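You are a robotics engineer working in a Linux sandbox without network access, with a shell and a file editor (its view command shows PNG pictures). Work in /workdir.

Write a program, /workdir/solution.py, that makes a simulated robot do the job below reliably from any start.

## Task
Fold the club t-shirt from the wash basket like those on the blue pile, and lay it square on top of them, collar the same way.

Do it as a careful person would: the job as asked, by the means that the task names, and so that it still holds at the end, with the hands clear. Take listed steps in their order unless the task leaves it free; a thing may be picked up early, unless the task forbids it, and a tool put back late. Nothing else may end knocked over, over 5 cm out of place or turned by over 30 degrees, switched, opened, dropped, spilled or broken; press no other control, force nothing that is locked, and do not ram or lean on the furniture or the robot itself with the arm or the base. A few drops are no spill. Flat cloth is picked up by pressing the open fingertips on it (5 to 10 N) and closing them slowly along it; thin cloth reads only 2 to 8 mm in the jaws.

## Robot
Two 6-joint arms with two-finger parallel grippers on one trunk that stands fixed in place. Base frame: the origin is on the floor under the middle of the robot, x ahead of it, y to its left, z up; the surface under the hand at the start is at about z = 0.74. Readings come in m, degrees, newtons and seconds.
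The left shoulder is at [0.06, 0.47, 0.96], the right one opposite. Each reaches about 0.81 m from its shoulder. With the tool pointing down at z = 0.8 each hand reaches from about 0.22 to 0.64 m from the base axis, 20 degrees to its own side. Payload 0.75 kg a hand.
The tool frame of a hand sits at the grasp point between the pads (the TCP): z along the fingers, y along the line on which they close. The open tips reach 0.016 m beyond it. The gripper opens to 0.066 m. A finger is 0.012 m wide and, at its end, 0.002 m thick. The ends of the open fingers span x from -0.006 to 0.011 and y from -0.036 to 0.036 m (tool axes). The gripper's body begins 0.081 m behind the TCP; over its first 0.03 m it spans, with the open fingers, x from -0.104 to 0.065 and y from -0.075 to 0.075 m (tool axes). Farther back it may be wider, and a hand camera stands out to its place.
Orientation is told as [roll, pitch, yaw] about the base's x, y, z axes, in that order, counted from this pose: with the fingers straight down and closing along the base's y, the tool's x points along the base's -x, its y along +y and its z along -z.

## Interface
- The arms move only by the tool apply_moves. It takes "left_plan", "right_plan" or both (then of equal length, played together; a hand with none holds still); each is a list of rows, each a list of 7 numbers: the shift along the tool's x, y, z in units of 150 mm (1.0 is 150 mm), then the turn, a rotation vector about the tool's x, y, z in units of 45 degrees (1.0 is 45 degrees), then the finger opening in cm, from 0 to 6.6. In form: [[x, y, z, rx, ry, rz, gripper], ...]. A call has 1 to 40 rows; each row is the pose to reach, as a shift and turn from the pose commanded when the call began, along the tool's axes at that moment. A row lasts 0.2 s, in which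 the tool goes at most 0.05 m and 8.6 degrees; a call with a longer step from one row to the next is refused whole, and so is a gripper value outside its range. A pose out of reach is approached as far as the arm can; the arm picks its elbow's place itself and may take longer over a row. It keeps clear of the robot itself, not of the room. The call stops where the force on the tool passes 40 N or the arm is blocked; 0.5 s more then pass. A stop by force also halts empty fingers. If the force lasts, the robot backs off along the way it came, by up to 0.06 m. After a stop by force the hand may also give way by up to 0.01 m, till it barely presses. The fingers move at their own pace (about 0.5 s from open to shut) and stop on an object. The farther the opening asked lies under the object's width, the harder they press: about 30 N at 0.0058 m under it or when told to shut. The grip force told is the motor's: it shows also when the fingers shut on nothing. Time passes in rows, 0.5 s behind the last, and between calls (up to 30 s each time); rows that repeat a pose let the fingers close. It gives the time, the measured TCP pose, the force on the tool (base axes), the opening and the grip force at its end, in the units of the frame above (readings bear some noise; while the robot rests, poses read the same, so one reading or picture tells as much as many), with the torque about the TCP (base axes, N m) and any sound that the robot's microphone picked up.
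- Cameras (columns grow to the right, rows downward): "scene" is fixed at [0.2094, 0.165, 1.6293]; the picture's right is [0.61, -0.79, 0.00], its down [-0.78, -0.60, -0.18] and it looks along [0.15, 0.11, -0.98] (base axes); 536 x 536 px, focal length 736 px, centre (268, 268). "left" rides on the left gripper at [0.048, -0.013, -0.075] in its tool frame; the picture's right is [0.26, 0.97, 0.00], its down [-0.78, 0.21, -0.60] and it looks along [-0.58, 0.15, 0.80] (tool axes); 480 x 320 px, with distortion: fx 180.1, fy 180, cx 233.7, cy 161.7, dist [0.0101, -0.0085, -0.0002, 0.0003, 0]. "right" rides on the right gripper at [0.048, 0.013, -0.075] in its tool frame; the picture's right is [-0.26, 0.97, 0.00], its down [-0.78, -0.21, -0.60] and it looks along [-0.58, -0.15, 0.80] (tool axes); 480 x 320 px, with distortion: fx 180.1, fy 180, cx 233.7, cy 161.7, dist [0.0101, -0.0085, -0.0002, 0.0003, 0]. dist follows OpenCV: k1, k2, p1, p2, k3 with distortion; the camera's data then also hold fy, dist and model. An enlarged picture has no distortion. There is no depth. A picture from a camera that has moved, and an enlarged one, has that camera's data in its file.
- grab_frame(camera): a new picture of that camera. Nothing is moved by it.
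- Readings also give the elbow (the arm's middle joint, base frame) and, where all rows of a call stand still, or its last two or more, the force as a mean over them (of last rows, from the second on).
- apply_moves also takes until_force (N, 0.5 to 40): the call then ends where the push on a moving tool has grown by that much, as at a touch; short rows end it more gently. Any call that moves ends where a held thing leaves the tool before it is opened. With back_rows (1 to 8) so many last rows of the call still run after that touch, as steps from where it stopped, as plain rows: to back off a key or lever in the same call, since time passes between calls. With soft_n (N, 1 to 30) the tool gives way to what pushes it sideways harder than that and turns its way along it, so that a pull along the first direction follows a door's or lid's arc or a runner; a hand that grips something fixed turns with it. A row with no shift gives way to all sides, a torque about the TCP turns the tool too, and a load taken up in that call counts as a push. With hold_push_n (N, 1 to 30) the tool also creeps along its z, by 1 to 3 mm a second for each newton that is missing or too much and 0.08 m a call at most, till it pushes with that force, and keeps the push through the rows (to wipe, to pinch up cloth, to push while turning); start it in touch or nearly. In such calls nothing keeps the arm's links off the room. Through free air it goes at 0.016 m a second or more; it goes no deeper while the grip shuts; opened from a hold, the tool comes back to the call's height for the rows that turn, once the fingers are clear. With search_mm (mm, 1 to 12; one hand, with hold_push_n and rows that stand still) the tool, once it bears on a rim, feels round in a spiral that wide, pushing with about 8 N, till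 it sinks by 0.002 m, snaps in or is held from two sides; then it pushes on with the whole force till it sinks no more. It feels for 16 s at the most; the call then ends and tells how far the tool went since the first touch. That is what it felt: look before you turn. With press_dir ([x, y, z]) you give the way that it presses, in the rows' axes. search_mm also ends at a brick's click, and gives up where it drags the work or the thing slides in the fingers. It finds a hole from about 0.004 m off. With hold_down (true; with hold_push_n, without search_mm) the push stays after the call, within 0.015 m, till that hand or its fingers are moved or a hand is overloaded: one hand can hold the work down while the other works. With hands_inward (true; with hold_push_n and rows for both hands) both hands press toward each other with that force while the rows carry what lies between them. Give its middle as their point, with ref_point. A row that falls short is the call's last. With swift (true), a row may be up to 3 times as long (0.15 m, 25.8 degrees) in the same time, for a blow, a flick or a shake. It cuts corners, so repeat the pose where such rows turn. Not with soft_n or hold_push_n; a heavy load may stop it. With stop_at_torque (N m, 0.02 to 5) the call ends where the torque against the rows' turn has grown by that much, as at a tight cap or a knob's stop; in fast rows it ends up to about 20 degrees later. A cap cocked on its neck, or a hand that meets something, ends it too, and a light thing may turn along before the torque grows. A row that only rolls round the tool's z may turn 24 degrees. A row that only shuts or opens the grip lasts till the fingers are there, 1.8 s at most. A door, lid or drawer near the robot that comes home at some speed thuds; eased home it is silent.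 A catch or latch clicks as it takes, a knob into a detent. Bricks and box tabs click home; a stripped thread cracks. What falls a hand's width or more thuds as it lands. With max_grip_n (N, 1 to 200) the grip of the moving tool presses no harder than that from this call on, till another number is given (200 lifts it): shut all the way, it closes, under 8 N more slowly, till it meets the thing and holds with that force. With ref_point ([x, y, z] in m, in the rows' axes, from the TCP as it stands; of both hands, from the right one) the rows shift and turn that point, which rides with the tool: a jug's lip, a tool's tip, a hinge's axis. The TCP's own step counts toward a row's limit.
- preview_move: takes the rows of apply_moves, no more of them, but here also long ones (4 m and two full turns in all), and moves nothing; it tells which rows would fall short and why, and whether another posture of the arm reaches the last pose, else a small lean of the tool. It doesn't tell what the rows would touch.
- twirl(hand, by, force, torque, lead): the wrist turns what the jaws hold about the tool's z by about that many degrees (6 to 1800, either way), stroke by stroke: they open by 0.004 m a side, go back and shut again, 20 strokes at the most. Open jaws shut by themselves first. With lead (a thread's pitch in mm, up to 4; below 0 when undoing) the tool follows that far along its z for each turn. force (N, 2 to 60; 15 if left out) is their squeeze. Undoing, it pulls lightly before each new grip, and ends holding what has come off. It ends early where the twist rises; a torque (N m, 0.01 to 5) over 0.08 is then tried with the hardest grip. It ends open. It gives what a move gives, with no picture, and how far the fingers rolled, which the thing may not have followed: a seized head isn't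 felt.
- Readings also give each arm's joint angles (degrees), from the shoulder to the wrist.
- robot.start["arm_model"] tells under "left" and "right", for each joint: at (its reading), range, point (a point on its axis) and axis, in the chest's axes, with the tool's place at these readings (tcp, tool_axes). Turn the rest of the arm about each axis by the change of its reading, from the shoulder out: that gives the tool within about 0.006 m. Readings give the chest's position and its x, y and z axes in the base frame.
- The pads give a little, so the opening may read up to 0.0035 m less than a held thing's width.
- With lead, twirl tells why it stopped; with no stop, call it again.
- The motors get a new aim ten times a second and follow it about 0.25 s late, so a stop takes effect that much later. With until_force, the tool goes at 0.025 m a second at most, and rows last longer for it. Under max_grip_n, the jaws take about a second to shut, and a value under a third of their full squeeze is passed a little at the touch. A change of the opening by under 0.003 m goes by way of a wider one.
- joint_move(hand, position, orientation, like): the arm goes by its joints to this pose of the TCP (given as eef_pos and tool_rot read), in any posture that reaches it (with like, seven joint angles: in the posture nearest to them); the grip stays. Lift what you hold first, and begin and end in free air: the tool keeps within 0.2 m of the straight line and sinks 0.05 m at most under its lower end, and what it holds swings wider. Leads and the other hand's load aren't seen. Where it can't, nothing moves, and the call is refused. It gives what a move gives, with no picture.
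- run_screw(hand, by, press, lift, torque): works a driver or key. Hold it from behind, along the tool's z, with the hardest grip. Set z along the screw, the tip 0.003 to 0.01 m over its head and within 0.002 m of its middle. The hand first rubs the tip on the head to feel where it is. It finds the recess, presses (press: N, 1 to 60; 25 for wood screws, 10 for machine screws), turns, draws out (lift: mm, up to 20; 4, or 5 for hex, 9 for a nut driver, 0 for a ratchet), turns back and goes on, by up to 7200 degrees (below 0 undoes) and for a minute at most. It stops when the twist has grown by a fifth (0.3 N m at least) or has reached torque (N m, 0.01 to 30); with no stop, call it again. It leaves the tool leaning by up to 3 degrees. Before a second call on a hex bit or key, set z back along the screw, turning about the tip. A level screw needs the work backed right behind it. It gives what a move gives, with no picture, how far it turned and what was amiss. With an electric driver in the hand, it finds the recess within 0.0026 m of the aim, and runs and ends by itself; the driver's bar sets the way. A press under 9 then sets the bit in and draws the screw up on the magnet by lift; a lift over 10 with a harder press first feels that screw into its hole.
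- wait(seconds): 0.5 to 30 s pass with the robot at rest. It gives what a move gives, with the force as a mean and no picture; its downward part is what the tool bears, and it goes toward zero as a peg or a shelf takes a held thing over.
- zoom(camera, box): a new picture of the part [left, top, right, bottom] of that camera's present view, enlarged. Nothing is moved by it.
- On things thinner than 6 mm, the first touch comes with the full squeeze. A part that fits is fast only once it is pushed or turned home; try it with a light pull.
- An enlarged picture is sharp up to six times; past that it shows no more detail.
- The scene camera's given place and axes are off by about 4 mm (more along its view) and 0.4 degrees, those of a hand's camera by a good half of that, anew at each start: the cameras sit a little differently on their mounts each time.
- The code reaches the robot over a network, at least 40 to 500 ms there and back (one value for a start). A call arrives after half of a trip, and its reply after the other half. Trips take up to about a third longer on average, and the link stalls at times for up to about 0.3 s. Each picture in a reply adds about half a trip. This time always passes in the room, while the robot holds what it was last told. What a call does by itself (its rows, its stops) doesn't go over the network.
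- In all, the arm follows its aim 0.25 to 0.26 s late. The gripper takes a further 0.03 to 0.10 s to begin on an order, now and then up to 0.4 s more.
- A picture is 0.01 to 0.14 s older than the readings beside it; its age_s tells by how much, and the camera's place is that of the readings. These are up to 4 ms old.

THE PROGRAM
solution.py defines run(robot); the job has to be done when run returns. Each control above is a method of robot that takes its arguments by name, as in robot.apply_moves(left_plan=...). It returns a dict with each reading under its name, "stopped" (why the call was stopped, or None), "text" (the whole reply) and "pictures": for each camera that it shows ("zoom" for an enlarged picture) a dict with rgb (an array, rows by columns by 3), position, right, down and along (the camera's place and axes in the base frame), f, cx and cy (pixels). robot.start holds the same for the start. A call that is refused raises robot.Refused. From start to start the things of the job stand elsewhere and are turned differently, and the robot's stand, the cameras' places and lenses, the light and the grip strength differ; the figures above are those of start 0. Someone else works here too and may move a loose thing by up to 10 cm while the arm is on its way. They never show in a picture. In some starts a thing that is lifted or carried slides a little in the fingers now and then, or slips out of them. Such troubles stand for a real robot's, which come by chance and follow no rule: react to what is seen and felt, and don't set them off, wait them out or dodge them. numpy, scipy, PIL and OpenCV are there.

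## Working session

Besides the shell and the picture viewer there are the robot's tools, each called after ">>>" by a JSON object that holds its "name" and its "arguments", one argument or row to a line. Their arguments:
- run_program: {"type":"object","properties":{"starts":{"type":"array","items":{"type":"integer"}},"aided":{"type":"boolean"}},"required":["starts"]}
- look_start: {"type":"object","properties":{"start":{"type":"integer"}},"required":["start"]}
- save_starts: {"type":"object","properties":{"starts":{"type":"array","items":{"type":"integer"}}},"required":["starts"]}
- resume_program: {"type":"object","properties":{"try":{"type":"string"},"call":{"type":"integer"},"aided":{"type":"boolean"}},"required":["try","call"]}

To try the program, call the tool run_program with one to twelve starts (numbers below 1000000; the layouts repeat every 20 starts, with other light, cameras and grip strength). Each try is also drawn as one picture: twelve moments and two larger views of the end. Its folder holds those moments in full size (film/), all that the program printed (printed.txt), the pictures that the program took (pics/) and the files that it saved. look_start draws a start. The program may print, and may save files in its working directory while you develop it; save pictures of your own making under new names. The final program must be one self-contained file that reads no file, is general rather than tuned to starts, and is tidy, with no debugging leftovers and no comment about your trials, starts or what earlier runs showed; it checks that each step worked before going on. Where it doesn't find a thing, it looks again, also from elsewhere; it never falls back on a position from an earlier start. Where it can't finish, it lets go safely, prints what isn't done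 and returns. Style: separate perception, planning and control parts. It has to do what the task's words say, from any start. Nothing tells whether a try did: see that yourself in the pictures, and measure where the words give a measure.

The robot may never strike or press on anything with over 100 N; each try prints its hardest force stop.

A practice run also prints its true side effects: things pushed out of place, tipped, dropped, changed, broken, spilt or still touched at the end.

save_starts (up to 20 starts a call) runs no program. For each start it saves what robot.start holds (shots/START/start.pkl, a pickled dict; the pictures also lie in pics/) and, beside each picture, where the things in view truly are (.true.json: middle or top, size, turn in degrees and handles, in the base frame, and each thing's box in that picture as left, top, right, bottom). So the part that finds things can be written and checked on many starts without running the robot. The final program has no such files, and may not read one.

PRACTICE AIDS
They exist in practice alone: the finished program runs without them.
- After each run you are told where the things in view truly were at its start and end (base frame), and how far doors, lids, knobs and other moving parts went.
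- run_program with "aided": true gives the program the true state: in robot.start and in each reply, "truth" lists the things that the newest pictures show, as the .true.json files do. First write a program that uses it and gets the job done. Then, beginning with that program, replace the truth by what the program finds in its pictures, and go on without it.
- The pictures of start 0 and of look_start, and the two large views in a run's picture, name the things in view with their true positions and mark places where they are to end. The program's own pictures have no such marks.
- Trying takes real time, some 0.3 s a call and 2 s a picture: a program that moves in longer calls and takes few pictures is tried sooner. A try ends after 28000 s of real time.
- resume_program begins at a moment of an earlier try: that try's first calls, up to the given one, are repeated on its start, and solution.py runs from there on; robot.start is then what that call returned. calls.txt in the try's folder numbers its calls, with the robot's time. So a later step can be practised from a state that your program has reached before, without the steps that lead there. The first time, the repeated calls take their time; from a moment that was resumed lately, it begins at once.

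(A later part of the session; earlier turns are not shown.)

View /workdir/runs/069_start408/film.png

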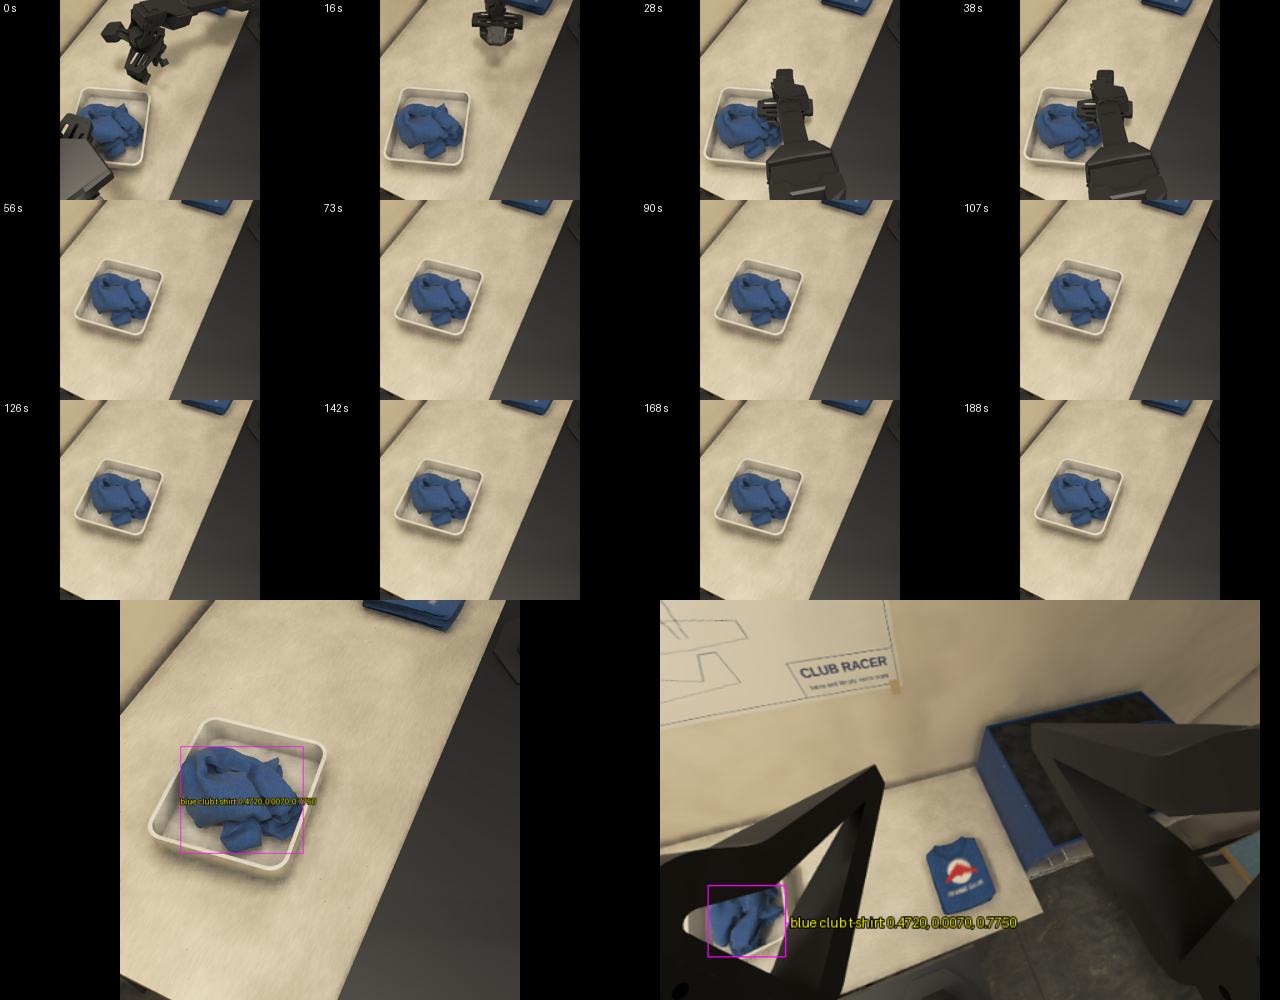

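```bash
cd /workdir; sed -n '/STEP fetch_pile at 32/,$p' runs/069_start409/log.txt | grep -v "^register\|^follow\|^$" | cut -c1-130 | awk '!/ 1\.4[56]/' | head -230; grep -n "FOLDED |pile" runs/069_start409/log.txt
```

```text
STEP fetch_pile at 323.8
PILE seen [ 0.38  -0.726] 1.1 
  334.8 r [ 0.383 -0.861  0.899] e[ 1  2 -1] F[0 0 1] tilt 0 gap 66.1 q[ -50   34   71    0   76 -141] t3
  336.1 r [ 0.383 -0.861  0.829] e[1 2 0] F[0 0 0] tilt 0 gap 66.1 q[ -50   39   76    0   66 -141] t1
  337.5 r [ 0.383 -0.861  0.801] e[ 1  2 -1] F[0 0 0] tilt 0 gap 66.1 q[ -50   42   77    0   62 -141] t1
  338.8 r [ 0.383 -0.861  0.785] e[ 1  3 -2] F[ 0 -1  0] tilt 0 gap 66.1 q[ -50   43   77    0   60 -141] t1
  339.9 r [ 0.383 -0.861  0.769] e[ 1  3 -1] F[0 0 0] tilt 0 gap 66.1 q[ -50   45   77    0   58 -141] t1
  341.0 r [ 0.383 -0.861  0.762] e[ 1  3 -2] F[1 1 1] tilt 0 gap 66.1 q[ -50   46   78    0   57 -141] t1
  342.1 r [ 0.383 -0.861  0.757] e[ 1  3 -2] F[1 0 0] tilt 0 gap 66.1 q[ -50   47   78    0   56 -141] t1
  343.3 r [ 0.383 -0.861  0.754] e[1 3 1] F[0 2 4] tilt 0 gap 65.7 q[ -50   47   78    0   56 -141] t1
  344.4 r [ 0.383 -0.861  0.769] e[ -2   6 -14] F[ 2 -3 -2] tilt 0 gap 66.1 q[ -50   47   78    0   57 -141] t1
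  345.7 r [ 0.382 -0.819  0.769] e[ -4   2 -12] F[ 2 -3 -1] tilt 0 gap 66.1 q[ -48   41   88    0   53 -139] t1
  347.1 r [ 0.389 -0.779  0.771] e[ -5   3 -12] F[ 2 -2 -1] tilt 0 gap 66.1 q[ -44   38   95    0   49 -140] t2
  348.4 r [ 0.384 -0.74   0.771] e[-4 -1 -8] F[ 2 -2  0] tilt 0 gap 66.1 q[ -40   34  102    0   46 -137] t1
  349.6 r [ 0.379 -0.701  0.767] e[-3 -2 -4] F[ 1 -3  1] tilt 0 gap 66.1 q[ -36   30  110    0   41 -133] t1
  351.0 r [ 0.374 -0.662  0.764] e[-2 -7 -2] F[ 0 -5  5] tilt 0 gap 65.7 q[ -32   27  116    0   37 -129] t1
  352.2 r [ 0.37  -0.623  0.761] e[ 1 -8  0] F[ 2 -4  6] tilt 0 gap 65.7 q[ -27   25  121    0   34 -124] t1
  353.6 r [ 0.353 -0.585  0.763] e[ 1 -4 -2] F[ 1 -3  3] tilt 0 gap 66.1 q[ -22   21  128   -1   31 -109] t1
  354.9 r [ 0.352 -0.61   0.761] e[-3  5 -2] F[-1  0  0] tilt 0 gap 66.1 q[ -25   22  127    0   32 -113] t1
  356.7 r [ 0.352 -0.61   0.901] e[ -6   5 -10] F[ 0  0 -1] tilt 0 gap 66.1 q[ -25    3  121    0   58 -113] t1
PILE seen [ 0.349 -0.483] 8.5 
NOTE push err [-8  9] 10.5
  367.6 r [ 0.368 -0.617  0.899] e[0 4 1] F[0 0 1] tilt 0 gap 66.1 q[ -25    5  116    0   59 -116] t2
  368.9 r [ 0.368 -0.617  0.829] e[0 3 2] F[1 0 2] tilt 0 gap 66.1 q[ -25   13  121    0   46 -117] t1
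  370.1 r [ 0.368 -0.617  0.799] e[1 3 1] F[1 0 1] tilt 0 gap 66.1 q[ -25   18  122    0   41 -117] t1
  371.2 r [ 0.368 -0.617  0.783] e[1 3 1] F[1 0 1] tilt 0 gap 66.1 q[ -25   20  122    0   38 -117] t1
  372.3 r [ 0.368 -0.617  0.767] e[1 3 1] F[0 1 1] tilt 0 gap 66.1 q[ -25   23  122    0   35 -117] t1
  373.3 r [ 0.368 -0.617  0.76 ] e[1 2 0] F[0 0 1] tilt 0 gap 66.1 q[ -25   24  122    0   34 -117] t1
  374.4 r [ 0.368 -0.617  0.755] e[1 3 1] F[0 0 2] tilt 0 gap 66.1 q[ -25   25  122    0   33 -117] t1
  375.6 r [ 0.368 -0.617  0.752] e[1 3 3] F[-1  2  9] tilt 0 gap 65.7 q[ -25   25  122    0   33 -117] t1
  376.6 r [ 0.368 -0.617  0.766] e[-2  4 -7] F[ 1 -1 -2] tilt 0 gap 66.1 q[ -25   24  122    0   35 -117] t1
  377.9 r [ 0.362 -0.575  0.766] e[-2 -1 -4] F[ 2 -1 -2] tilt 0 gap 66.1 q[ -20   21  127    0   32 -111] t1
  379.3 r [ 0.345 -0.538  0.764] e[ 0 -4 -2] F[ 1 -2  4] tilt 0 gap 65.7 q[-14  19 133   0  29 -96] t1
  380.6 r [ 0.342 -0.499  0.761] e[ 1 -5  0] F[ 0 -5  5] tilt 0 gap 66.1 q[ -7  18 135   0  28 -86] t1
  382.0 r [ 0.344 -0.46   0.762] e[ 0 -4  0] F[ 0 -2  4] tilt 0 gap 66.1 q[  1  18 135   0  28 -78] t1
  383.3 r [ 0.346 -0.422  0.759] e[ 0 -7  3] F[-3 -4  9] tilt 0 gap 65.7 q[  8  18 134   0  28 -70] t1
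  384.6 r [ 0.348 -0.383  0.757] e[  3 -12   4] F[-3 -8 16] tilt 0 gap 65.7 q[ 15  19 132  -1  28 -63] t1
  386.0 r [ 0.349 -0.345  0.765] e[-4 -5 -2] F[ 0 -2  0] tilt 0 gap 66.1 q[ 23  20 129  -1  31 -56] t1
  387.3 r [ 0.348 -0.369  0.761] e[-1  1 -2] F[0 1 0] tilt 0 gap 66.1 q[ 20  20 130   0  30 -59] t1
  389.0 r [ 0.348 -0.369  0.901] e[-6 -1 -8] F[ 0  1 -1] tilt 0 gap 66.1 q[ 20  -1 125   0  58 -60] t1
PILE seen [ 0.343 -0.241] -0.1 
NOTE push err [-12  11] 3.7
  398.3 r [ 0.343 -0.376  0.899] e[0 2 2] F[0 0 0] tilt 0 gap 66.1 q[ 19  -2 125   0  58 -64] t2
  399.7 r [ 0.343 -0.376  0.829] e[-1  2  3] F[0 0 1] tilt 0 gap 66.1 q[ 19   7 130   0  43 -64] t1
  401.0 r [ 0.343 -0.376  0.798] e[0 2 2] F[1 1 0] tilt 0 gap 66.1 q[ 19  12 131   0  37 -64] t1
  402.1 r [ 0.343 -0.376  0.782] e[0 2 2] F[0 0 1] tilt 0 gap 66.1 q[ 19  15 132   0  33 -64] t1
  403.1 r [ 0.343 -0.376  0.766] e[1 2 1] F[0 0 0] tilt 0 gap 66.1 q[ 19  18 132   0  30 -64] t1
  404.2 r [ 0.343 -0.376  0.759] e[0 2 1] F[ 0 -1  1] tilt 0 gap 66.1 q[ 19  19 132  -1  29 -64] t1
  405.3 r [ 0.343 -0.376  0.754] e[1 2 3] F[ 0  1 10] tilt 0 gap 66.1 q[ 19  20 132  -1  28 -64] t1
  406.4 r [ 0.343 -0.376  0.768] e[-2  1 -5] F[ 1  2 -1] tilt 0 gap 66.1 q[ 19  19 132  -1  30 -64] t1
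  407.7 r [ 0.343 -0.334  0.768] e[-4 -5 -1] F[-2 -2  1] tilt 0 gap 66.1 q[ 25  19 129  -1  32 -57] t1
  409.0 r [ 0.337 -0.297  0.763] e[  2 -14   3] F[-1 -8 15] tilt 0 gap 65.7 q[ 30  21 127  -1  33 -47] t1
  410.3 r [ 0.34  -0.26   0.759] e[  4 -17   7] F[ -3 -11  24] tilt 0 gap 65.7 q[ 34  24 122  -1  36 -42] t1
  411.8 r [ 0.343 -0.223  0.755] e[  6 -32   9] F[0 1 0] tilt 1 gap 66.1 q[ 37  26 118  -2  38 -40] t2
TEXT ["right joints allow a turn about the tool's z of: [210.0, -130.0]", 'stops so far: 1, the hardest at 40 N', 'stopped in row 
SETBACK stopped in row 2 (right hand): the force on the tool passed its limit at 40 N (the readings are from after the stop); the 
  413.0 r [ 0.349 -0.255  0.775] e[-1 -1 -3] F[ 1  2 -2] tilt 1 gap 66.1 q[ 37  25 118  -2  39 -40] t1
  414.9 r [ 0.349 -0.255  0.895] e[-4 -5 -7] F[0 0 0] tilt 1 gap 66.1 q[ 37   9 113  -1  60 -40] t1
STEP fetch_pile at 414.9
ANCHOR right 416.0 None [-4. -3. -9.] 1.6401088680715818
PILE seen [ 0.359 -0.137] -2.8 
  424.9 r [ 0.352 -0.273  0.899] e[ 0  1 -1] F[-2  1  1] tilt 0 gap 66.1 q[ 34   7 114   0  60 -46] t2
  426.2 r [ 0.352 -0.273  0.829] e[-2 -1 -1] F[0 0 0] tilt 0 gap 66.1 q[ 34  15 119   0  47 -46] t1
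  427.5 r [ 0.352 -0.273  0.802] e[-2 -1 -1] F[0 0 2] tilt 0 gap 66.1 q[ 34  19 120   0  42 -46] t1
  428.6 r [ 0.352 -0.273  0.785] e[-2  0 -2] F[0 0 0] tilt 0 gap 66.1 q[ 34  21 120   0  39 -46] t1
  429.7 r [ 0.352 -0.273  0.769] e[-2  0 -1] F[1 1 1] tilt 0 gap 66.1 q[ 34  24 120   0  36 -46] t1
  430.9 r [ 0.352 -0.273  0.762] e[-2  0 -2] F[0 0 1] tilt 0 gap 66.1 q[ 34  25 120   0  35 -46] t1
  431.9 r [ 0.352 -0.273  0.757] e[-2 -1  1] F[-2 -2 12] tilt 0 gap 66.1 q[ 34  26 120   0  35 -46] t1
  433.0 r [ 0.352 -0.273  0.77 ] e[ -5  -2 -11] F[ 2  2 -1] tilt 0 gap 66.1 q[ 34  25 120   0  36 -46] t1
  434.2 r [ 0.354 -0.231  0.77 ] e[-3 -8 -5] F[-1 -3  6] tilt 0 gap 66.1 q[ 39  27 115   0  39 -41] t1
  435.6 r [ 0.361 -0.201  0.767] e[  0 -11  -2] F[-3 -6 10] tilt 0 gap 66.1 q[ 41  30 109   0  42 -42] t1
  436.8 r [ 0.36  -0.172  0.765] e[  4 -14   0] F[-2 -7 12] tilt 0 gap 65.7 q[ 43  32 104  -1  44 -39] t1
  438.2 r [ 0.36  -0.142  0.762] e[  8 -15   3] F[ -1 -10  17] tilt 0 gap 65.7 q[ 46  35  98  -1  47 -37] t2
  439.6 r [ 0.354 -0.112  0.76 ] e[ 12 -15   5] F[ 0 -9 18] tilt 0 gap 65.4 q[ 48  38  92  -1  50 -30] t3
  441.0 r [ 0.352 -0.137  0.77 ] e[ -3  -1 -11] F[2 4 0] tilt 0 gap 65.7 q[ 49  37  97   0  48 -30] t2
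  442.8 r [ 0.352 -0.137  0.91 ] e[ -6  -4 -19] F[-1  0 -2] tilt 0 gap 66.1 q[ 49  23  92   0  68 -30] t1
PILE seen [ 0.379 -0.004] -4.0 
NOTE push err [19 15] -0.3
STEP stack at 445.7
NOTE rel [250 -18] -0.3
PILE seen [ 0.378 -0.004] -4.1 
  457.2 l [0.486 0.085 0.882] e[ -6  -1 -10] F[-2  2  0] tilt 32 gap 39.9 q[ 36  34  81  29  44 -56] t2
  457.2 r [ 0.472 -0.147  0.882] e[-4 -1 -4] F[0 0 2] tilt 32 gap 39.9 q[ 32  24  98  31  35 -56] t2
  458.8 l [0.538 0.038 0.812] e[ -3   4 -12] F[-3  3  1] tilt 32 gap 39.9 q[ 36  55  58  27  46 -53] t2
  458.8 r [ 0.527 -0.103  0.812] e[ -5  -6 -11] F[-2 -1  0] tilt 32 gap 39.9 q[ 32  43  80  31  34 -56] t2
shift left [-0.     0.002] 0.043
shift right [ 0.008 -0.008] 0.017
  461.3 l [0.542 0.036 0.785] e[ -3   4 -11] F[-2  3  1] tilt 32 gap 39.9 q[ 36  58  55  27  45 -53] t5
  461.3 r [ 0.541 -0.105  0.784] e[-10  -2 -10] F[-2  0  2] tilt 32 gap 39.9 q[ 32  48  77  32  34 -58] t5
  462.6 l [0.541 0.036 0.773] e[-2  2 -5] F[-2  2  6] tilt 32 gap 39.9 q[ 36  59  55  28  44 -54] t13
  462.6 r [ 0.545 -0.109  0.773] e[-9  3 -4] F[-3 -1  5] tilt 32 gap 39.9 q[ 32  49  76  34  34 -59] t13
  463.6 r [ 0.545 -0.109  0.77 ] e[-7  4 -2] F[-4 -1  6] tilt 32 gap 39.9 q[ 32  50  75  34  33 -60] t9
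  464.7 l [0.541 0.036 0.771] e[-1  1 -3] F[-1  1  4] tilt 32 gap 39.9 q[ 36  59  55  28  44 -55] t9
  464.7 r [ 0.545 -0.109  0.768] e[-5  4  0] F[-3 -1  9] tilt 32 gap 39.9 q[ 32  50  75  34  33 -60] t9
  465.9 l [0.541 0.036 0.768] e[ 0  1 -2] F[-2  2  6] tilt 32 gap 39.9 q[ 36  60  55  28  43 -55] t10
  471.8 l [0.541 0.036 0.768] e[-1 -1 -3] F[-1  0  5] tilt 32 gap 6.5 q[ 36  60  55  28  43 -55] t64
  471.8 r [ 0.545 -0.109  0.768] e[-1  2  1] F[-1 -1  7] tilt 32 gap 8.0 q[ 31  50  75  34  33 -60] t64
  473.6 l [0.473 0.065 0.893] e[ -5  -3 -21] F[ 3 -4  0] tilt 32 gap 6.5 q[ 39  35  80  26  44 -52] t19
  473.6 r [ 0.471 -0.093  0.892] e[ -4   2 -20] F[ 2  4 -1] tilt 32 gap 7.2 q[ 38  31  88  25  38 -45] t19
  476.3 l [0.29  0.078 0.817] e[-2 -2 -1] F[-1 -3  2] tilt 30 gap 6.5 q[ 56  21 118  39  15 -54] t23
  476.3 r [ 0.287 -0.079  0.817] e[ 0  0 -2] F[0 2 2] tilt 27 gap 7.2 q[ 58  21 118  14  15 -21] t23
  478.4 l [0.278 0.089 0.937] e[ -6   3 -16] F[ 0  0 -2] tilt 30 gap 40.3 q[ 56   6 116  17  33 -30] t13
  478.4 r [ 0.275 -0.089  0.937] e[ -6  -4 -17] F[ 0  0 -2] tilt 27 gap 40.3 q[ 60   6 114   5  36 -10] t13
STEP inspect at 478.4
  482.0 l [0.25 0.6  1.07] e[ 1 -2 -5] F[1 0 0] tilt 0 gap 36.5 q[-34 -24 113   0  92  -4] t2
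FOLDED |top [ 0.375 -0.013] -5.1|L 0.222 W 0.195 b 0.007 d 0.004|em [5 2] 2 wr 0.0 
PILE 
NOTE on pile [ 2. -7.]
NOTE fine
STEP return_pile at 486.0
PILE seen [ 0.376 -0.014] -5.3 
  496.2 l [0.389 0.13  0.93 ] e[-5  3 -8] F[-2  1  0] tilt 14 gap 66.1 q[ 41  20  90  12  63 -59] t2
  497.6 l [0.389 0.13  0.86 ] e[-2  0 -2] F[0 0 1] tilt 14 gap 66.1 q[ 42  26  94  14  53 -62] t1
  499.0 l [0.389 0.13  0.804] e[-2  0 -3] F[0 0 1] tilt 14 gap 66.1 q[ 42  32  97  16  44 -65] t1
  500.1 l [0.389 0.13  0.788] e[-2 -1 -3] F[ 0 -2  1] tilt 14 gap 66.1 q[ 42  34  97  17  42 -66] t1
  501.2 l [0.389 0.13  0.772] e[-2 -1 -2] F[ 1 -1  1] tilt 14 gap 66.1 q[ 42  36  97  17  40 -66] t1
  502.2 l [0.389 0.13  0.765] e[-2 -1 -4] F[-1 -1  1] tilt 14 gap 66.1 q[ 42  37  97  18  40 -67] t1
  503.3 l [0.389 0.13  0.76 ] e[-2 -1 -2] F[0 0 4] tilt 14 gap 66.1 q[ 42  37  97  18  39 -67] t1
  504.4 l [0.389 0.13  0.757] e[-2 -1  1] F[-2  4  9] tilt 14 gap 66.1 q[ 41  37  97  18  39 -67] t1
  505.4 l [0.389 0.13  0.772] e[ -5   2 -14] F[ 2 -1 -1] tilt 14 gap 65.7 q[ 41  37  97  18  40 -67] t1
  506.8 l [0.385 0.088 0.772] e[-3  6 -7] F[-2  2  2] tilt 14 gap 66.1 q[ 45  40  91  16  43 -61] t3
  508.1 l [0.372 0.049 0.77 ] e[-3  7 -8] F[-2  2  2] tilt 14 gap 66.1 q[ 50  42  86  13  43 -48] t11
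  509.5 l [0.373 0.01  0.77 ] e[-2  7 -9] F[-1  2  1] tilt 14 gap 66.1 q[ 52  48  75  11  48 -43] t12
  510.8 l [ 0.374 -0.029  0.772] e[ -1   7 -11] F[-2  4  2] tilt 14 gap 66.1 q[ 55  54  62  10  54 -39] t11
  512.3 l [ 0.375 -0.068  0.774] e[  0   7 -12] F[-2  4  1] tilt 14 gap 66.1 q[ 57  63  44   8  63 -35] t11
  513.6 l [ 0.375 -0.043  0.775] e[ -6  -1 -17] F[ 3 -6  1] tilt 14 gap 65.7 q[ 56  58  54   9  57 -36] t6
  515.3 l [ 0.375 -0.043  0.915] e[ -5   2 -29] F[-1  0 -1] tilt 14 gap 66.1 q[ 56  50  45   8  77 -34] t1
  518.4 l [0.25 0.6  1.07] e[ 3 -2 -3] F[1 1 0] tilt 0 gap 36.1 q[-34 -24 112   0  92  -4] t2
PILE seen [ 0.379 -0.179] 1.3 
NOTE push err [ 2 -9] 0.4
  523.6 r [ 0.376 -0.035  0.93 ] e[ -2  -1 -11] F[-1 -2  0] tilt 14 gap 66.1 q[ 57  56  28  -8 109 144] t1
  524.9 r [ 0.376 -0.035  0.86 ] e[ -2  -3 -15] F[ 2  3 -1] tilt 14 gap 66.1 q[ 57  56  42  -8  95 145] t1
  526.3 r [ 0.376 -0.035  0.817] e[-1 -1 -6] F[1 0 0] tilt 14 gap 66.1 q[ 57  58  45  -8  90 146] t1
  527.6 r [ 0.376 -0.035  0.791] e[-2 -2 -6] F[ 1 -1  1] tilt 14 gap 66.1 q[ 57  60  46  -8  86 146] t1
  528.7 r [ 0.376 -0.035  0.775] e[-2 -2 -5] F[0 0 1] tilt 14 gap 66.1 q[ 57  61  47  -8  84 147] t1
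  529.8 r [ 0.376 -0.035  0.768] e[-2 -2 -6] F[-1  0  1] tilt 14 gap 66.1 q[ 57  61  47  -8  84 147] t1
  530.9 r [ 0.376 -0.035  0.763] e[-3 -2 -3] F[-1 -1  6] tilt 14 gap 66.1 q[ 57  62  47  -8  84 147] t1
  532.1 r [ 0.376 -0.035  0.774] e[ -4  -5 -14] F[1 1 0] tilt 14 gap 66.1 q[ 57  62  47  -8  84 147] t1
  533.5 r [ 0.377 -0.077  0.774] e[ -8   0 -15] F[2 3 1] tilt 14 gap 66.1 q[ 55  54  64  -8  76 146] t3
  534.8 r [ 0.38  -0.122  0.779] e[ -6  -2 -17] F[ 3  3 -1] tilt 14 gap 66.1 q[ 51  47  77  -9  69 145] t9
  536.1 r [ 0.38  -0.168  0.781] e[ -6  -1 -14] F[ 1  2 -2] tilt 14 gap 66.1 q[ 48  41  88 -10  63 144] t8
  537.5 r [ 0.379 -0.214  0.778] e[ -6   0 -13] F[ 2  3 -1] tilt 14 gap 66.1 q[ 44  36  98 -12  58 141] t10
  538.8 r [ 0.379 -0.26   0.777] e[ -6   1 -11] F[ 2  2 -2] tilt 14 gap 66.1 q[ 40  32 106 -13  53 138] t9
  540.1 r [ 0.379 -0.305  0.775] e[-6  0 -9] F[ 1  2 -1] tilt 14 gap 66.1 q[ 34  29 113 -15  49 135] t8
  541.4 r [ 0.378 -0.351  0.773] e[-5  1 -8] F[ 2  2 -1] tilt 14 gap 66.1 q[ 28  26 118 -18  45 131] t9
  542.8 r [ 0.377 -0.326  0.772] e[-5 -5 -4] F[-2 -2  0] tilt 14 gap 66.1 q[ 31  27 117 -17  46 133] t4
  544.4 r [ 0.377 -0.326  0.912] e[ -5  -6 -13] F[ 0  0 -1] tilt 14 gap 66.1 q[ 31  10 110 -13  69 126] t1
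PILE seen [ 0.421 -0.449] 6.8 
NOTE push err [42  4] 5.9
  551.9 r [ 0.404 -0.306  0.93 ] e[-2 -2 -5] F[-1  0  1] tilt 14 gap 66.1 q[ 32  13 100 -12  74 124] t1
  553.2 r [ 0.404 -0.306  0.86 ] e[-1  0 -2] F[0 0 1] tilt 14 gap 66.1 q[ 32  20 105 -13  64 126] t1
  554.7 r [ 0.404 -0.306  0.804] e[-1  0 -2] F[1 0 1] tilt 14 gap 66.1 q[ 32  26 107 -15  55 128] t1
  555.8 r [ 0.404 -0.306  0.787] e[-2  0 -2] F[0 0 0] tilt 14 gap 66.1 q[ 32  28 108 -15  52 129] t1
  557.0 r [ 0.404 -0.306  0.771] e[-2 -1 -2] F[1 0 1] tilt 14 gap 66.1 q[ 32  31 108 -16  50 130] t1
  558.2 r [ 0.404 -0.306  0.764] e[-2 -1 -3] F[0 0 0] tilt 14 gap 66.1 q[ 32  32 108 -16  49 130] t1
  559.2 r [ 0.404 -0.306  0.759] e[-3 -1 -2] F[-1 -1  6] tilt 14 gap 66.1 q[ 32  32 108 -16  48 130] t1
  560.3 r [ 0.404 -0.306  0.77 ] e[ -5  -3 -11] F[ 0  1 -2] tilt 14 gap 66.1 q[ 32  32 108 -16  49 130] t1
  561.7 r [ 0.409 -0.348  0.77 ] e[ -5   0 -11] F[ 1  2 -2] tilt 14 gap 66.1 q[ 26  30 112 -17  47 126] t2
  563.0 r [ 0.427 -0.387  0.773] e[ -9   2 -11] F[ 0  1 -1] tilt 14 gap 66.1 q[ 20  30 111 -17  48 128] t8
  564.4 r [ 0.438 -0.428  0.773] e[-7  3 -6] F[-1  0  0] tilt 14 gap 66.1 q[ 13  30 109 -16  50 129] t7
  565.7 r [ 0.431 -0.467  0.768] e[-4  5 -8] F[ 3  1 -1] tilt 14 gap 66.1 q[  8  30 112 -17  46 126] t8
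  567.0 r [ 0.423 -0.506  0.771] e[ -5   5 -10] F[ 2  2 -2] tilt 14 gap 66.1 q[  2  29 114 -19  44 122] t8
  568.3 r [ 0.415 -0.545  0.772] e[ -5   5 -10] F[2 1 0] tilt 14 gap 66.1 q[ -4  28 116 -20  42 117] t8
  569.6 r [ 0.407 -0.584  0.772] e[-4  5 -9] F[ 2  1 -2] tilt 14 gap 66.1 q[-10  27 117 -21  41 112] t9
  571.0 r [ 0.386 -0.622  0.771] e[-4  5 -9] F[ 2  0 -2] tilt 14 gap 66.1 q[-17  25 121 -24  35 100] t8
  572.2 r [ 0.387 -0.597  0.771] e[-5  0 -9] F[ 2 -1 -2] tilt 14 gap 66.1 q[-14  24 122 -25  35 103] t3
  573.9 r [ 0.387 -0.597  0.911] e[ -7   1 -12] F[ 1  0 -1] tilt 14 gap 66.1 q[-14   6 117 -16  59  92] t1
PILE seen [ 0.353 -0.718] -3.1 
NOTE push err [-29   6] -0.6
  583.5 r [ 0.346 -0.853  0.929] e[ 2  2 -3] F[0 0 0] tilt 0 gap 66.1 q[ -53   27   77    0   76 -133] t3
  584.9 r [ 0.346 -0.853  0.859] e[ 1  3 -3] F[0 0 1] tilt 0 gap 66.1 q[ -53   32   84    0   65 -133] t1
  586.3 r [ 0.346 -0.853  0.804] e[ 1  3 -4] F[1 0 1] tilt 0 gap 66.1 q[ -53   37   86    0   58 -133] t1
  587.5 r [ 0.346 -0.853  0.788] e[ 1  3 -4] F[1 0 0] tilt 0 gap 66.1 q[ -53   39   87    0   55 -133] t1
  588.5 r [ 0.346 -0.853  0.772] e[ 0  3 -4] F[ 0 -1  1] tilt 0 gap 66.1 q[ -53   40   87    0   53 -133] t1
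  589.6 r [ 0.346 -0.853  0.765] e[ 1  3 -4] F[0 0 1] tilt 0 gap 66.1 q[ -53   41   87    0   52 -133] t1
  590.7 r [ 0.346 -0.853  0.76 ] e[ 0  3 -5] F[0 0 0] tilt 0 gap 66.1 q[ -53   42   87    0   52 -133] t2
  591.9 r [ 0.346 -0.853  0.757] e[ 1  3 -2] F[0 2 7] tilt 0 gap 65.7 q[ -53   42   87    0   52 -133] t1
  593.0 r [ 0.346 -0.853  0.768] e[ -1   5 -13] F[ 2 -3  1] tilt 0 gap 66.1 q[ -53   42   87    0   52 -133] t2
  594.3 r [ 0.348 -0.811  0.768] e[ -7   1 -13] F[ 2 -2  0] tilt 0 gap 65.7 q[ -50   38   96    0   48 -130] t8
  595.6 r [ 0.339 -0.772  0.772] e[ -7   0 -11] F[ 1 -3  0] tilt 0 gap 65.7 q[ -48   32  106    0   44 -120] t15
  596.9 r [ 0.347 -0.736  0.77 ] e[-7 -5 -7] F[ 1 -3  3] tilt 0 gap 66.1 q[ -44   29  111    0   41 -115] t13
  598.3 r [ 0.354 -0.699  0.766] e[ -5 -10  -3] F[ 0 -5  7] tilt 0 gap 66.1 q[ -39   27  115   -1   38 -110] t12
  599.5 r [ 0.373 -0.663  0.762] e[ -2 -11   1] F[-2 -5  8] tilt 0 gap 65.7 q[ -33   27  116   -1   37 -112] t10
  600.8 r [ 0.372 -0.688  0.758] e[-2 10 -3] F[-4  6  7] tilt 0 gap 65.4 q[ -34   29  114    0   38 -116] t7
  602.5 r [ 0.372 -0.688  0.898] e[ -5   4 -16] F[-1  0 -2] tilt 0 gap 66.1 q[ -35   13  108    0   61 -116] t8
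PILE seen [ 0.384 -0.567] -1.0 
NOTE push err [7 3] 1.4
  611.8 r [ 0.386 -0.423  0.93 ] e[ 1 -1  0] F[1 0 0] tilt 14 gap 66.1 q[ 16   3 113 -14  70 116] t1
  613.1 r [ 0.386 -0.423  0.86 ] e[-1 -2 -1] F[ 0 -1  1] tilt 14 gap 66.1 q[ 16  10 119 -15  57 120] t1
  614.6 r [ 0.386 -0.423  0.803] e[-1 -2 -1] F[0 0 2] tilt 14 gap 66.1 q[ 16  18 122 -18  47 123] t1
  615.7 r [ 0.386 -0.423  0.786] e[-1 -1 -1] F[1 0 0] tilt 14 gap 66.1 q[ 16  21 122 -18  44 125] t1
  616.8 r [ 0.386 -0.423  0.77 ] e[-1 -1 -1] F[1 0 0] tilt 14 gap 66.1 q[ 16  24 122 -20  42 126] t1
  617.9 r [ 0.386 -0.423  0.763] e[ 0 -1 -1] F[0 0 1] tilt 14 gap 66.1 q[ 16  25 122 -20  40 126] t1
  619.0 r [ 0.386 -0.423  0.758] e[-1 -1 -1] F[-1  1  6] tilt 14 gap 66.1 q[ 16  26 122 -20  40 127] t1
  620.1 r [ 0.386 -0.423  0.768] e[-3 -2 -9] F[ 2  0 -2] tilt 14 gap 66.1 q[ 16  25 122 -20  41 127] t1
  621.5 r [ 0.386 -0.465  0.768] e[-5  2 -8] F[ 2  0 -2] tilt 14 gap 66.1 q[ 10  24 124 -22  39 122] t2
  622.9 r [ 0.387 -0.499  0.77 ] e[-5  3 -8] F[ 1  1 -1] tilt 14 gap 66.1 q[  4  24 125 -23  37 119] t7
  624.3 r [ 0.385 -0.533  0.77 ] e[-4  4 -8] F[ 2  0 -1] tilt 14 gap 66.1 q[ -2  24 125 -24  36 114] t8
  625.6 r [ 0.384 -0.567  0.77 ] e[-7  5 -8] F[0 0 0] tilt 14 gap 66.1 q[ -8  24 125 -25  35 109] t8
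  626.9 r [ 0.383 -0.601  0.77 ] e[-8  6 -7] F[-1  1  0] tilt 14 gap 66.1 q[-14  24 124 -25  34 103] t6
  628.2 r [ 0.377 -0.635  0.769] e[-5  6 -5] F[-1  1  1] tilt 14 gap 66.1 q[-20  24 124 -26  32  95] t6
  629.5 r [ 0.376 -0.61   0.767] e[-3 -1 -5] F[ 1 -1  0] tilt 14 gap 66.1 q[-16  24 125 -26  32  99] t3
  631.2 r [ 0.376 -0.61   0.907] e[ -7   0 -13] F[ 0  0 -1] tilt 14 gap 66.1 q[-16   4 119 -17  56  86] t1
PILE seen [ 0.374 -0.731] 1.3 
NOTE push err [-5  7] 0.4
STEP inspect at 633.5
FOLDED |top [ 0.372 -0.731] 1.5|L 0.228 W 0.188 b 0.006 d 0.013|em [ 3 -5] 0 wr 0.0 
PILE 
NOTE on pile [ 5. -5.]
NOTE fine
STEP tidy_up at 643.4
STEP return_basket at 643.4
basket 0.49 Place(xy=array([ 0.635, -0.788]), yaw=60)
  655.2 r [ 0.528 -0.727  0.912] e[ 1  4 -4] F[0 1 1] tilt 0 gap 50.2 q[-28  40  58   0  82 -88] t2
  656.5 r [ 0.528 -0.727  0.842] e[-1  4 -4] F[1 1 0] tilt 0 gap 50.2 q[-28  44  65   0  72 -88] t1
  658.7 r [ 0.529 -0.731  0.786] e[ 0  4 -5] F[0 1 4] tilt 0 gap 2.7 q[-29  49  66   0  65 -89] t5
  664.2 r [ 0.545 -0.189  0.786] e[-2 -5 -2] F[-5 -3  9] tilt 0 gap 3.0 q[30 54 56  0 70 10] t14
  666.3 r [ 0.545 -0.189  0.906] e[ -4  -6 -27] F[ 0  0 -1] tilt 0 gap 35.0 q[30 50 46  0 87 10] t1
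STEP return_basket at 666.3
basket 0.58 Place(xy=array([ 0.594, -0.299]), yaw=24)
  674.7 r [ 0.491 -0.345  0.912] e[-2  2 -4] F[-1  0  1] tilt 0 gap 50.2 q[ 16  22  89   0  69 -97] t2
  676.0 r [ 0.491 -0.345  0.842] e[-3  2 -3] F[0 0 1] tilt 0 gap 50.2 q[ 16  28  94   0  59 -98] t1
  678.5 r [ 0.494 -0.347  0.785] e[-3  2 -4] F[ 1 -1  5] tilt 0 gap 2.7 q[ 16  35  95   0  51 -98] t1
  682.4 r [0.334 0.006 0.785] e[ 0 -6 -4] F[-3 -5  8] tilt 0 gap 3.0 q[ 60  51  62   0  67 -44] t3
  684.4 r [0.334 0.006 0.905] e[ -1  -7 -28] F[ 0  0 -2] tilt 0 gap 35.0 q[ 60  46  54   0  84 -44] t1
STEP return_basket at 684.4
basket 0.3 Place(xy=array([0.444, 0.044]), yaw=20)
END 687.5 []
8:FOLDED |pile [ 0.38  -0.736] 1.2|L 0.222 W 0.178 b 0.003 d 0.011|em [1 0] 0 wr 0.0 
222:FOLDED |pile [ 0.379 -0.728] 0.9|L 0.222 W 0.177 b 0.002 d 0.010|em [1 0] 0 wr 0.0 
```

View /workdir/runs/069_start409/film.png

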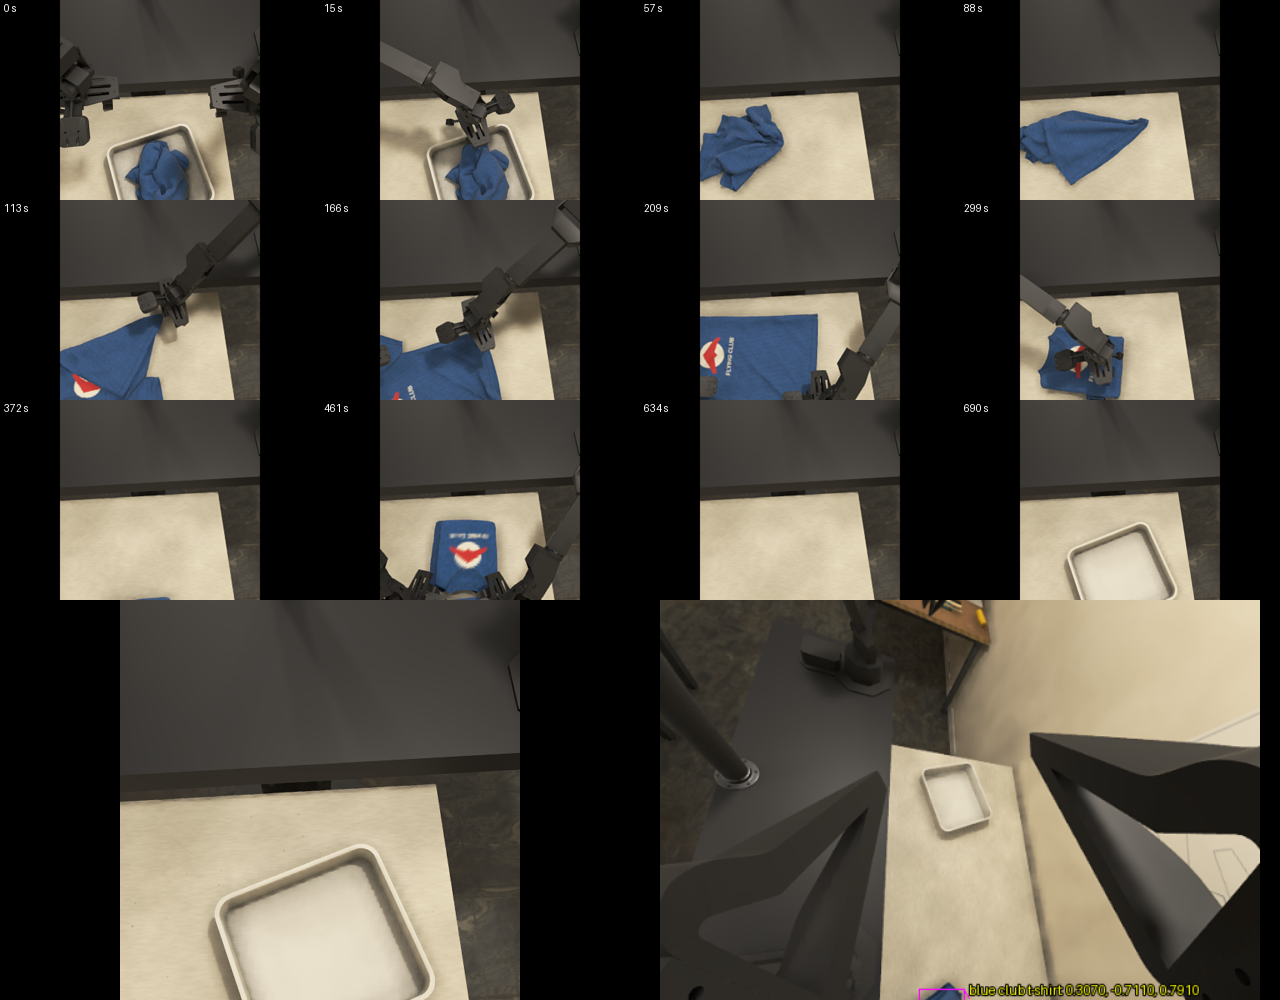

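```bash
cd /workdir; sed -n '/def set_down/,$p' data/src_067/d_control.py; cat dev/pz.py; python3 dev/pz.py fetch_pile 069 | cut -c1-330; grep -n "^basket\|^PILE seen\|STEP re\|STEP fe\|FOLDED |top\|FOLDED |pile" runs/069_start406/log.txt | cut -c1-80
```

```text
    def set_down(self, arm, pose, obstacle):
        """Lower the open hand beside a thing of that height; gives how far over the pose it felt the table."""
        self.hover({arm: pose}, 0.035 + obstacle)
        aim = pose.p - arm.lag[2] * UP
        for height in (0.045, 0.028, 0.012, 0.005, 0.0, -0.003):
            self.move({arm: [Pose(aim + height * UP)]}, 0.02)
            above = arm.p[2] - pose.p[2]
            if arm.load > 6 and above > 0.014:
                raise Setback('the fingers came down on something')
            if arm.load > 3 and above <= 0.014:
                break
        return max(above, 0.0)

    def push(self, arm, path, floor):
        """Run the open hand along the path a little over the felt table, easing it where its tips drag."""
        relief, sag = floor + 0.007, 0.02 * arm.kinematics.radius(arm.p)
        self.move({arm: [Pose(np.append(arm.told.p[:2], path[0].p[2] + relief + sag))]})
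        for pose in path:
            self.move({arm: [pose._replace(p=pose.p + (relief + sag) * UP)]}, 0.025)
            above, sag = arm.p[2] - pose.p[2], -arm.lag[2]
            if arm.load > 3.5:
                if above > relief + 0.007 and pose is not path[-1]:
                    raise Setback('the fingers rode up on the pile')
                sag += arm.load / 1500
        self.move({arm: [arm.raised(0.14)]})
"""heights over the felt floor and loads in pushes: pz.py 066 067"""
import sys,re,glob,numpy as np
R=re.compile(r'^  ([\d.]+) ([lr]) \[([^\]]*)\] e\[([^\]]*)\] F\[([^\]]*)\] tilt (\d+)')
want=sys.argv[1]
for f in sorted(sum((glob.glob(f'/workdir/runs/{r}_*/log.txt') for r in sys.argv[2:]),[])):
    step=None; seq=[]; out=[]
    def flush(tag=''):
        global seq
        if len(seq)>6:
            # descent rows share xy
            k=[i for i in range(1,len(seq)) if np.allclose(seq[i][1][:2],seq[i-1][1][:2],atol=1e-3) and seq[i][1][2]>seq[i-1][1][2] and seq[i-1][1][2]<.8]
            if k:
                k=k[0]; fl=seq[k-1][1][2]+seq[k-1][2][2]/1000
                rows=[s for s in seq[k:] if s[1][2]<.83]
                print(f.split('/')[-2][-3:],seq[k][0],'y%.2f'%seq[k][1][1],'floor %.3f F%d |'%(fl,seq[k-1][3][2]),' '.join('%+d(%d)%s'%(round(1000*(s[1][2]-fl)+s[2][2]),s[2][2],'*%d'%s[3][2] if s[3][2]>3 else '') for s in rows),tag)
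        seq=[]
    for l in open(f):
        if l.startswith('STEP'): flush(); step=l.split()[1]
        if step!=want: continue
        m=R.match(l)
        if m: seq.append((m[2],*[np.array(m[i].split(),float) for i in (3,4,5)]))
        elif l.startswith('PILE seen'): flush()
        elif l.startswith('SETBACK'): flush('SETBACK')
400 r y-0.72 floor 0.757 F4 | +0(-14) +2(-12) +5(-12) +6(-10) +7(-8) +6(-7) +6(-6) +4(-7) +3(-8) 
400 r y-0.45 floor 0.758 F15 | +4(-7) +4(-7) +7(-4) +6(-2) +4(-2)*5 +6(-3) +4(-3)*5 +7(-4) -1(-9) 
401 r y-0.78 floor 0.759 F9 | +0(-13) +2(-11) +4(-10) +4(-9) +6(-6) +6(-4) +5(-3) +3(-4) 
401 r y-0.58 floor 0.758 F8 | +3(-7) +5(-5) +5(-4) +5(-3) +6(-1) +4(-1)*7 +6(-3) +2(-5) 
401 r y-0.38 floor 0.758 F6 | +4(-6) +7(-3) +6(-1) +6(1)*12 +7(-4) +5(-2)*8 +6(-4) -1(-9) 
402 r y-1.03 floor 0.759 F5 | +0(-16) -2(-18) +2(-15) +0(-13) -2(-13) -2(-12) -1(-10) +1(-7) +0(-5) -2(-4) 
402 r y-0.74 floor 0.757 F5 | +1(-12) +3(-10) +6(-8) +7(-5) +8(-2) +6(0)*8 +6(-2)*4 +7(1)*6 +6(3)*16 +6(-5) 
402 r y-0.47 floor 0.757 F6 | +6(-5) +6(-5) +9(-1) +8(2)*24 +7(4) SETBACK
402 r y-0.38 floor 0.757 F10 | +2(-9) +7(-4) +7(-2)*12 +7(-7) +7(-4)*12 +7(-1)*15 +7(2)*17 -1(-4)*6 
403 r y-0.96 floor 0.753 F6 | +1(-16) +2(-15) +4(-16) +4(-17) +10(-12) +10(-7) +8(-4)*5 +6(-3)*4 +7(-4) 
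403 r y-0.69 floor 0.756 F4 | +2(-11) +3(-10) +7(-8) +8(-5) +7(-3)*4 +6(-2)*4 +6(-3)*4 +6(-2)*5 +5(-4) 
403 r y-0.42 floor 0.758 F12 | +3(-7) +7(-3) +8(0)*9 +6(1)*18 +11(-5) +8(-2)*12 +7(1)*17 +6(2)*16 +0(-13) 
404 r y-0.92 floor 0.760 F8 | +1(-15) +0(-16) +7(-14) +6(-13) +6(-11) +6(-10) +6(-8) +6(-7) +9(-2) 
404 r y-0.65 floor 0.757 F8 | +2(-10) +5(-7) +6(-6) +6(-5) +6(-4) +7(-2) +6(-1) +5(-1)*5 +3(-5) 
404 r y-0.41 floor 0.755 F4 | +5(-6) +9(-2) +6(-1)*8 +8(-2) +6(-1) +6(0)*9 +7(-4) +6(-3)*6 +1(-11) 
405 r y-0.86 floor 0.755 F4 | +0(-15) +1(-14) +5(-14) +7(-12) +8(-9) +8(-6) +8(-3) +4(-4) +5(-3) 
405 r y-0.63 floor 0.756 F6 | +3(-9) +5(-7) +6(-6) +6(-5) +6(-3) +6(-2)*6 +8(-2) +6(-1)*8 +3(-7) 
405 r y-0.41 floor 0.757 F9 | +3(-7) +7(-3) +7(0)*7 +5(0)*14 +7(-6) +6(-4)*4 +6(-2)*7 +6(-5) -1(-10) 
406 r y-0.97 floor 0.760 F6 | +1(-13) +3(-11) -2(-15) -1(-18) +4(-16) +6(-12) +5(-9) +5(-6) +3(-5) 
406 r y-0.70 floor 0.757 F5 | +0(-12) +2(-10) +7(-8) +8(-5) +8(-2)*6 +8(1)*10 +7(3)*15 +6(-5) +2(-7) 
406 r y-0.44 floor 0.756 F10 | +3(-7) +7(-3) +6(-1)*12 +6(1)*17 +9(-5) +8(-1)*14 +8(3)*20 +7(5)*18 +0(1)*5 
406 r y-0.95 floor 0.761 F4 | +0(-14) +7(-7) -2(-11) +3(-10) +4(-7) +4(-4) +4(-1) +3(0) +2(1) 
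406 r y-0.69 floor 0.756 F8 | +7(-6) +9(-4) +9(1) +8(4)*8 +8(8)*11 +6(9)*6 +6(7)*9 +5(2) +1(-2) 
406 r y-0.45 floor 0.755 F13 | +8(-3) +12(1) +9(6)*8 +8(9)*16 +6(10)*20 +7(0) +7(2)*4 +6(3)*10 +1(-6) 
406 l y0.08 floor 0.760 F6 | +0(-15) +6(-9) +5(-9) +4(-10) +4(-11)*4 +1(-15) 
406 r y-0.30 floor 0.756 F4 | +6(-5) +9(-2) +6(0) +6(2)*6 +6(0)*4 +6(2)*6 +0(-5) 
407 r y-1.04 floor 0.764 F5 | +1(-16) +2(-15) -2(-17) +1(-13) +1(-10) +0(-8) +0(-6) +0(-4) +0(-2) -4(-3) 
407 r y-0.76 floor 0.759 F8 | +0(-13) +4(-9) +7(-6) +6(-4) +6(-2)*4 +6(0)*4 +5(-2) +6(0) 
407 r y-0.56 floor 0.758 F9 | +4(-6) +7(-3) +7(0) +5(1)*8 +6(-1) +6(1) +4(0)*7 +2(-6) 
407 r y-0.36 floor 0.757 F6 | +3(-7) +9(-1) +6(1)*8 +5(2)*9 +6(-2) +6(0)*9 +7(-3)*4 -1(-8) 
409 r y-0.86 floor 0.755 F4 | +0(-14) +2(-12) +4(-12) +8(-8) +8(-4) +7(-2)*5 +6(0)*6 +6(-2) +4(-2) 
409 r y-0.62 floor 0.755 F9 | +4(-7) +7(-4) +7(-2)*4 +6(0)*5 +7(0)*4 +7(3)*9 +6(4)*16 +8(-2) +4(-2) 
409 r y-0.38 floor 0.757 F10 | +6(-5) +10(-1) +9(3)*15 +9(7)*24 +7(9) SETBACK
409 r y-0.27 floor 0.758 F12 | +1(-11) +7(-5)*6 +7(-2)*10 +7(0)*12 +7(3)*17 +7(5)*18 +1(-11) 
410 r y-0.81 floor 0.760 F8 | +1(-14) +1(-14) +6(-13) +6(-11) +6(-10) +6(-9) +7(-7) +9(-3) 
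410 r y-0.60 floor 0.757 F7 | +2(-10) +4(-8) +5(-8) +6(-7) +5(-6) +5(-6) +6(-5)*4 +1(-9) 
410 r y-0.38 floor 0.755 F12 | +2(-9) +7(-4) +7(-2)*5 +7(1)*8 +7(3)*6 +6(5)*18 +7(-4) +0(-8) 
411 r y-0.97 floor 0.758 F4 | -1(-16) -1(-16) +1(-18) +7(-14) +8(-9) +7(-6) +6(-3) +4(-3) +3(-3) 
411 r y-0.69 floor 0.756 F6 | +3(-9) +5(-7) +7(-5) +8(-2)*4 +6(-1)*5 +7(-2) +7(0) +6(1)*8 +4(-4) 
411 r y-0.45 floor 0.756 F6 | +5(-5) +8(-2) +8(1)*10 +6(3)*12 +8(-1) +7(1)*12 +8(-3) +7(-1)*6 +0(-5) 
6:basket 0.78 Place(xy=array([ 0.411, -0.086]), yaw=20)
9:FOLDED |pile [ 0.418 -0.835] 1.0|L 0.223 W 0.177 b 0.001 d 0.011|em [2 1] 1 wr
15:basket 0.46 Place(xy=array([ 0.413, -0.084]), yaw=20)
22:basket 0.79 Place(xy=array([ 0.674, -0.635]), yaw=-2)
240:FOLDED |pile [ 0.419 -0.837] 1.1|L 0.222 W 0.178 b 0.002 d 0.011|em [2 1] 0 
242:STEP fetch_pile at 314.6
245:PILE seen [ 0.42  -0.837] 1.0 
267:PILE seen [ 0.372 -0.564] 3.3 
289:PILE seen [ 0.362 -0.304] -5.7 
312:PILE seen [ 0.381 -0.043] -6.5 
321:PILE seen [ 0.381 -0.043] -6.8 
351:FOLDED |top [ 0.369 -0.043] -18.1|L 0.218 W 0.217 b 0.018 d 0.011|em [20 16]
371:STEP return_pile at 466.0
375:PILE seen [ 0.372 -0.008] -30.8 
394:PILE seen [ 0.325 -0.161] -10.3 
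416:PILE seen [ 0.334 -0.397] -7.8 
438:PILE seen [ 0.37  -0.604] 2.8 
461:PILE seen [ 0.429 -0.819] 4.6 
971:FOLDED |pile [ 0.43  -0.818] 5.6|L 0.227 W 0.180 b 0.005 d 0.013|em [-10   1
973:STEP fetch_pile at 1234.8
976:PILE seen [ 0.431 -0.818] 5.4 
997:PILE seen [ 0.38  -0.558] 6.1 
1019:PILE seen [ 0.369 -0.311] -7.4 
1042:PILE seen [ 0.385 -0.064] -10.4 
1061:PILE seen [ 0.361 -0.166] -6.7 
1081:PILE seen [ 0.358 -0.05 ] -0.9 
1090:PILE seen [ 0.358 -0.05 ] -1.0 
1117:FOLDED |top [ 0.349 -0.048] -1.1|L 0.212 W 0.179 b 0.006 d 0.011|em [14 -1]
1121:STEP return_pile at 1400.7
1125:PILE seen [ 0.351 -0.049] -1.1 
1145:PILE seen [ 0.376 -0.175] 7.6 
1169:PILE seen [ 0.449 -0.395] 13.0 
1193:PILE seen [ 0.423 -0.612] -5.3 
1217:PILE seen [ 0.386 -0.83 ] 0.9 
1238:PILE seen [ 0.407 -0.672] -1.5 
1261:PILE seen [ 0.416 -0.833] -0.4 
1269:FOLDED |top [ 0.416 -0.833] -0.1|L 0.222 W 0.186 b 0.002 d 0.012|em [ 7 -1]
1274:STEP return_basket at 1571.1
1277:basket 0.17 Place(xy=array([ 0.763, -0.651]), yaw=-20)
1280:basket 0.15 Place(xy=array([ 0.847, -0.684]), yaw=-22)
1283:basket 0.07 Place(xy=array([ 0.508, -0.444]), yaw=14)
1286:basket 0.08 Place(xy=array([ 0.454, -0.486]), yaw=-24)
1289:basket 0.07 Place(xy=array([ 0.61 , -0.414]), yaw=2)
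1292:basket 0.07 Place(xy=array([ 0.484, -0.438]), yaw=18)
1294:STEP return_basket at 1592.0
1297:basket 0.16 Place(xy=array([ 0.673, -0.882]), yaw=-18)
1300:basket 0.21 Place(xy=array([ 0.682, -0.876]), yaw=70)
1302:STEP return_basket at 1598.8
1305:basket 0.38 Place(xy=array([ 0.681, -0.874]), yaw=70)
1311:STEP return_basket at 1619.9
1314:basket 0.56 Place(xy=array([ 0.63 , -0.307]), yaw=26)
1320:STEP return_basket at 1637.7
1323:basket 0.3 Place(xy=array([ 0.418, -0.111]), yaw=14)
1329:STEP return_basket at 1652.4
1332:basket 0.31 Place(xy=array([ 0.409, -0.105]), yaw=14)
```

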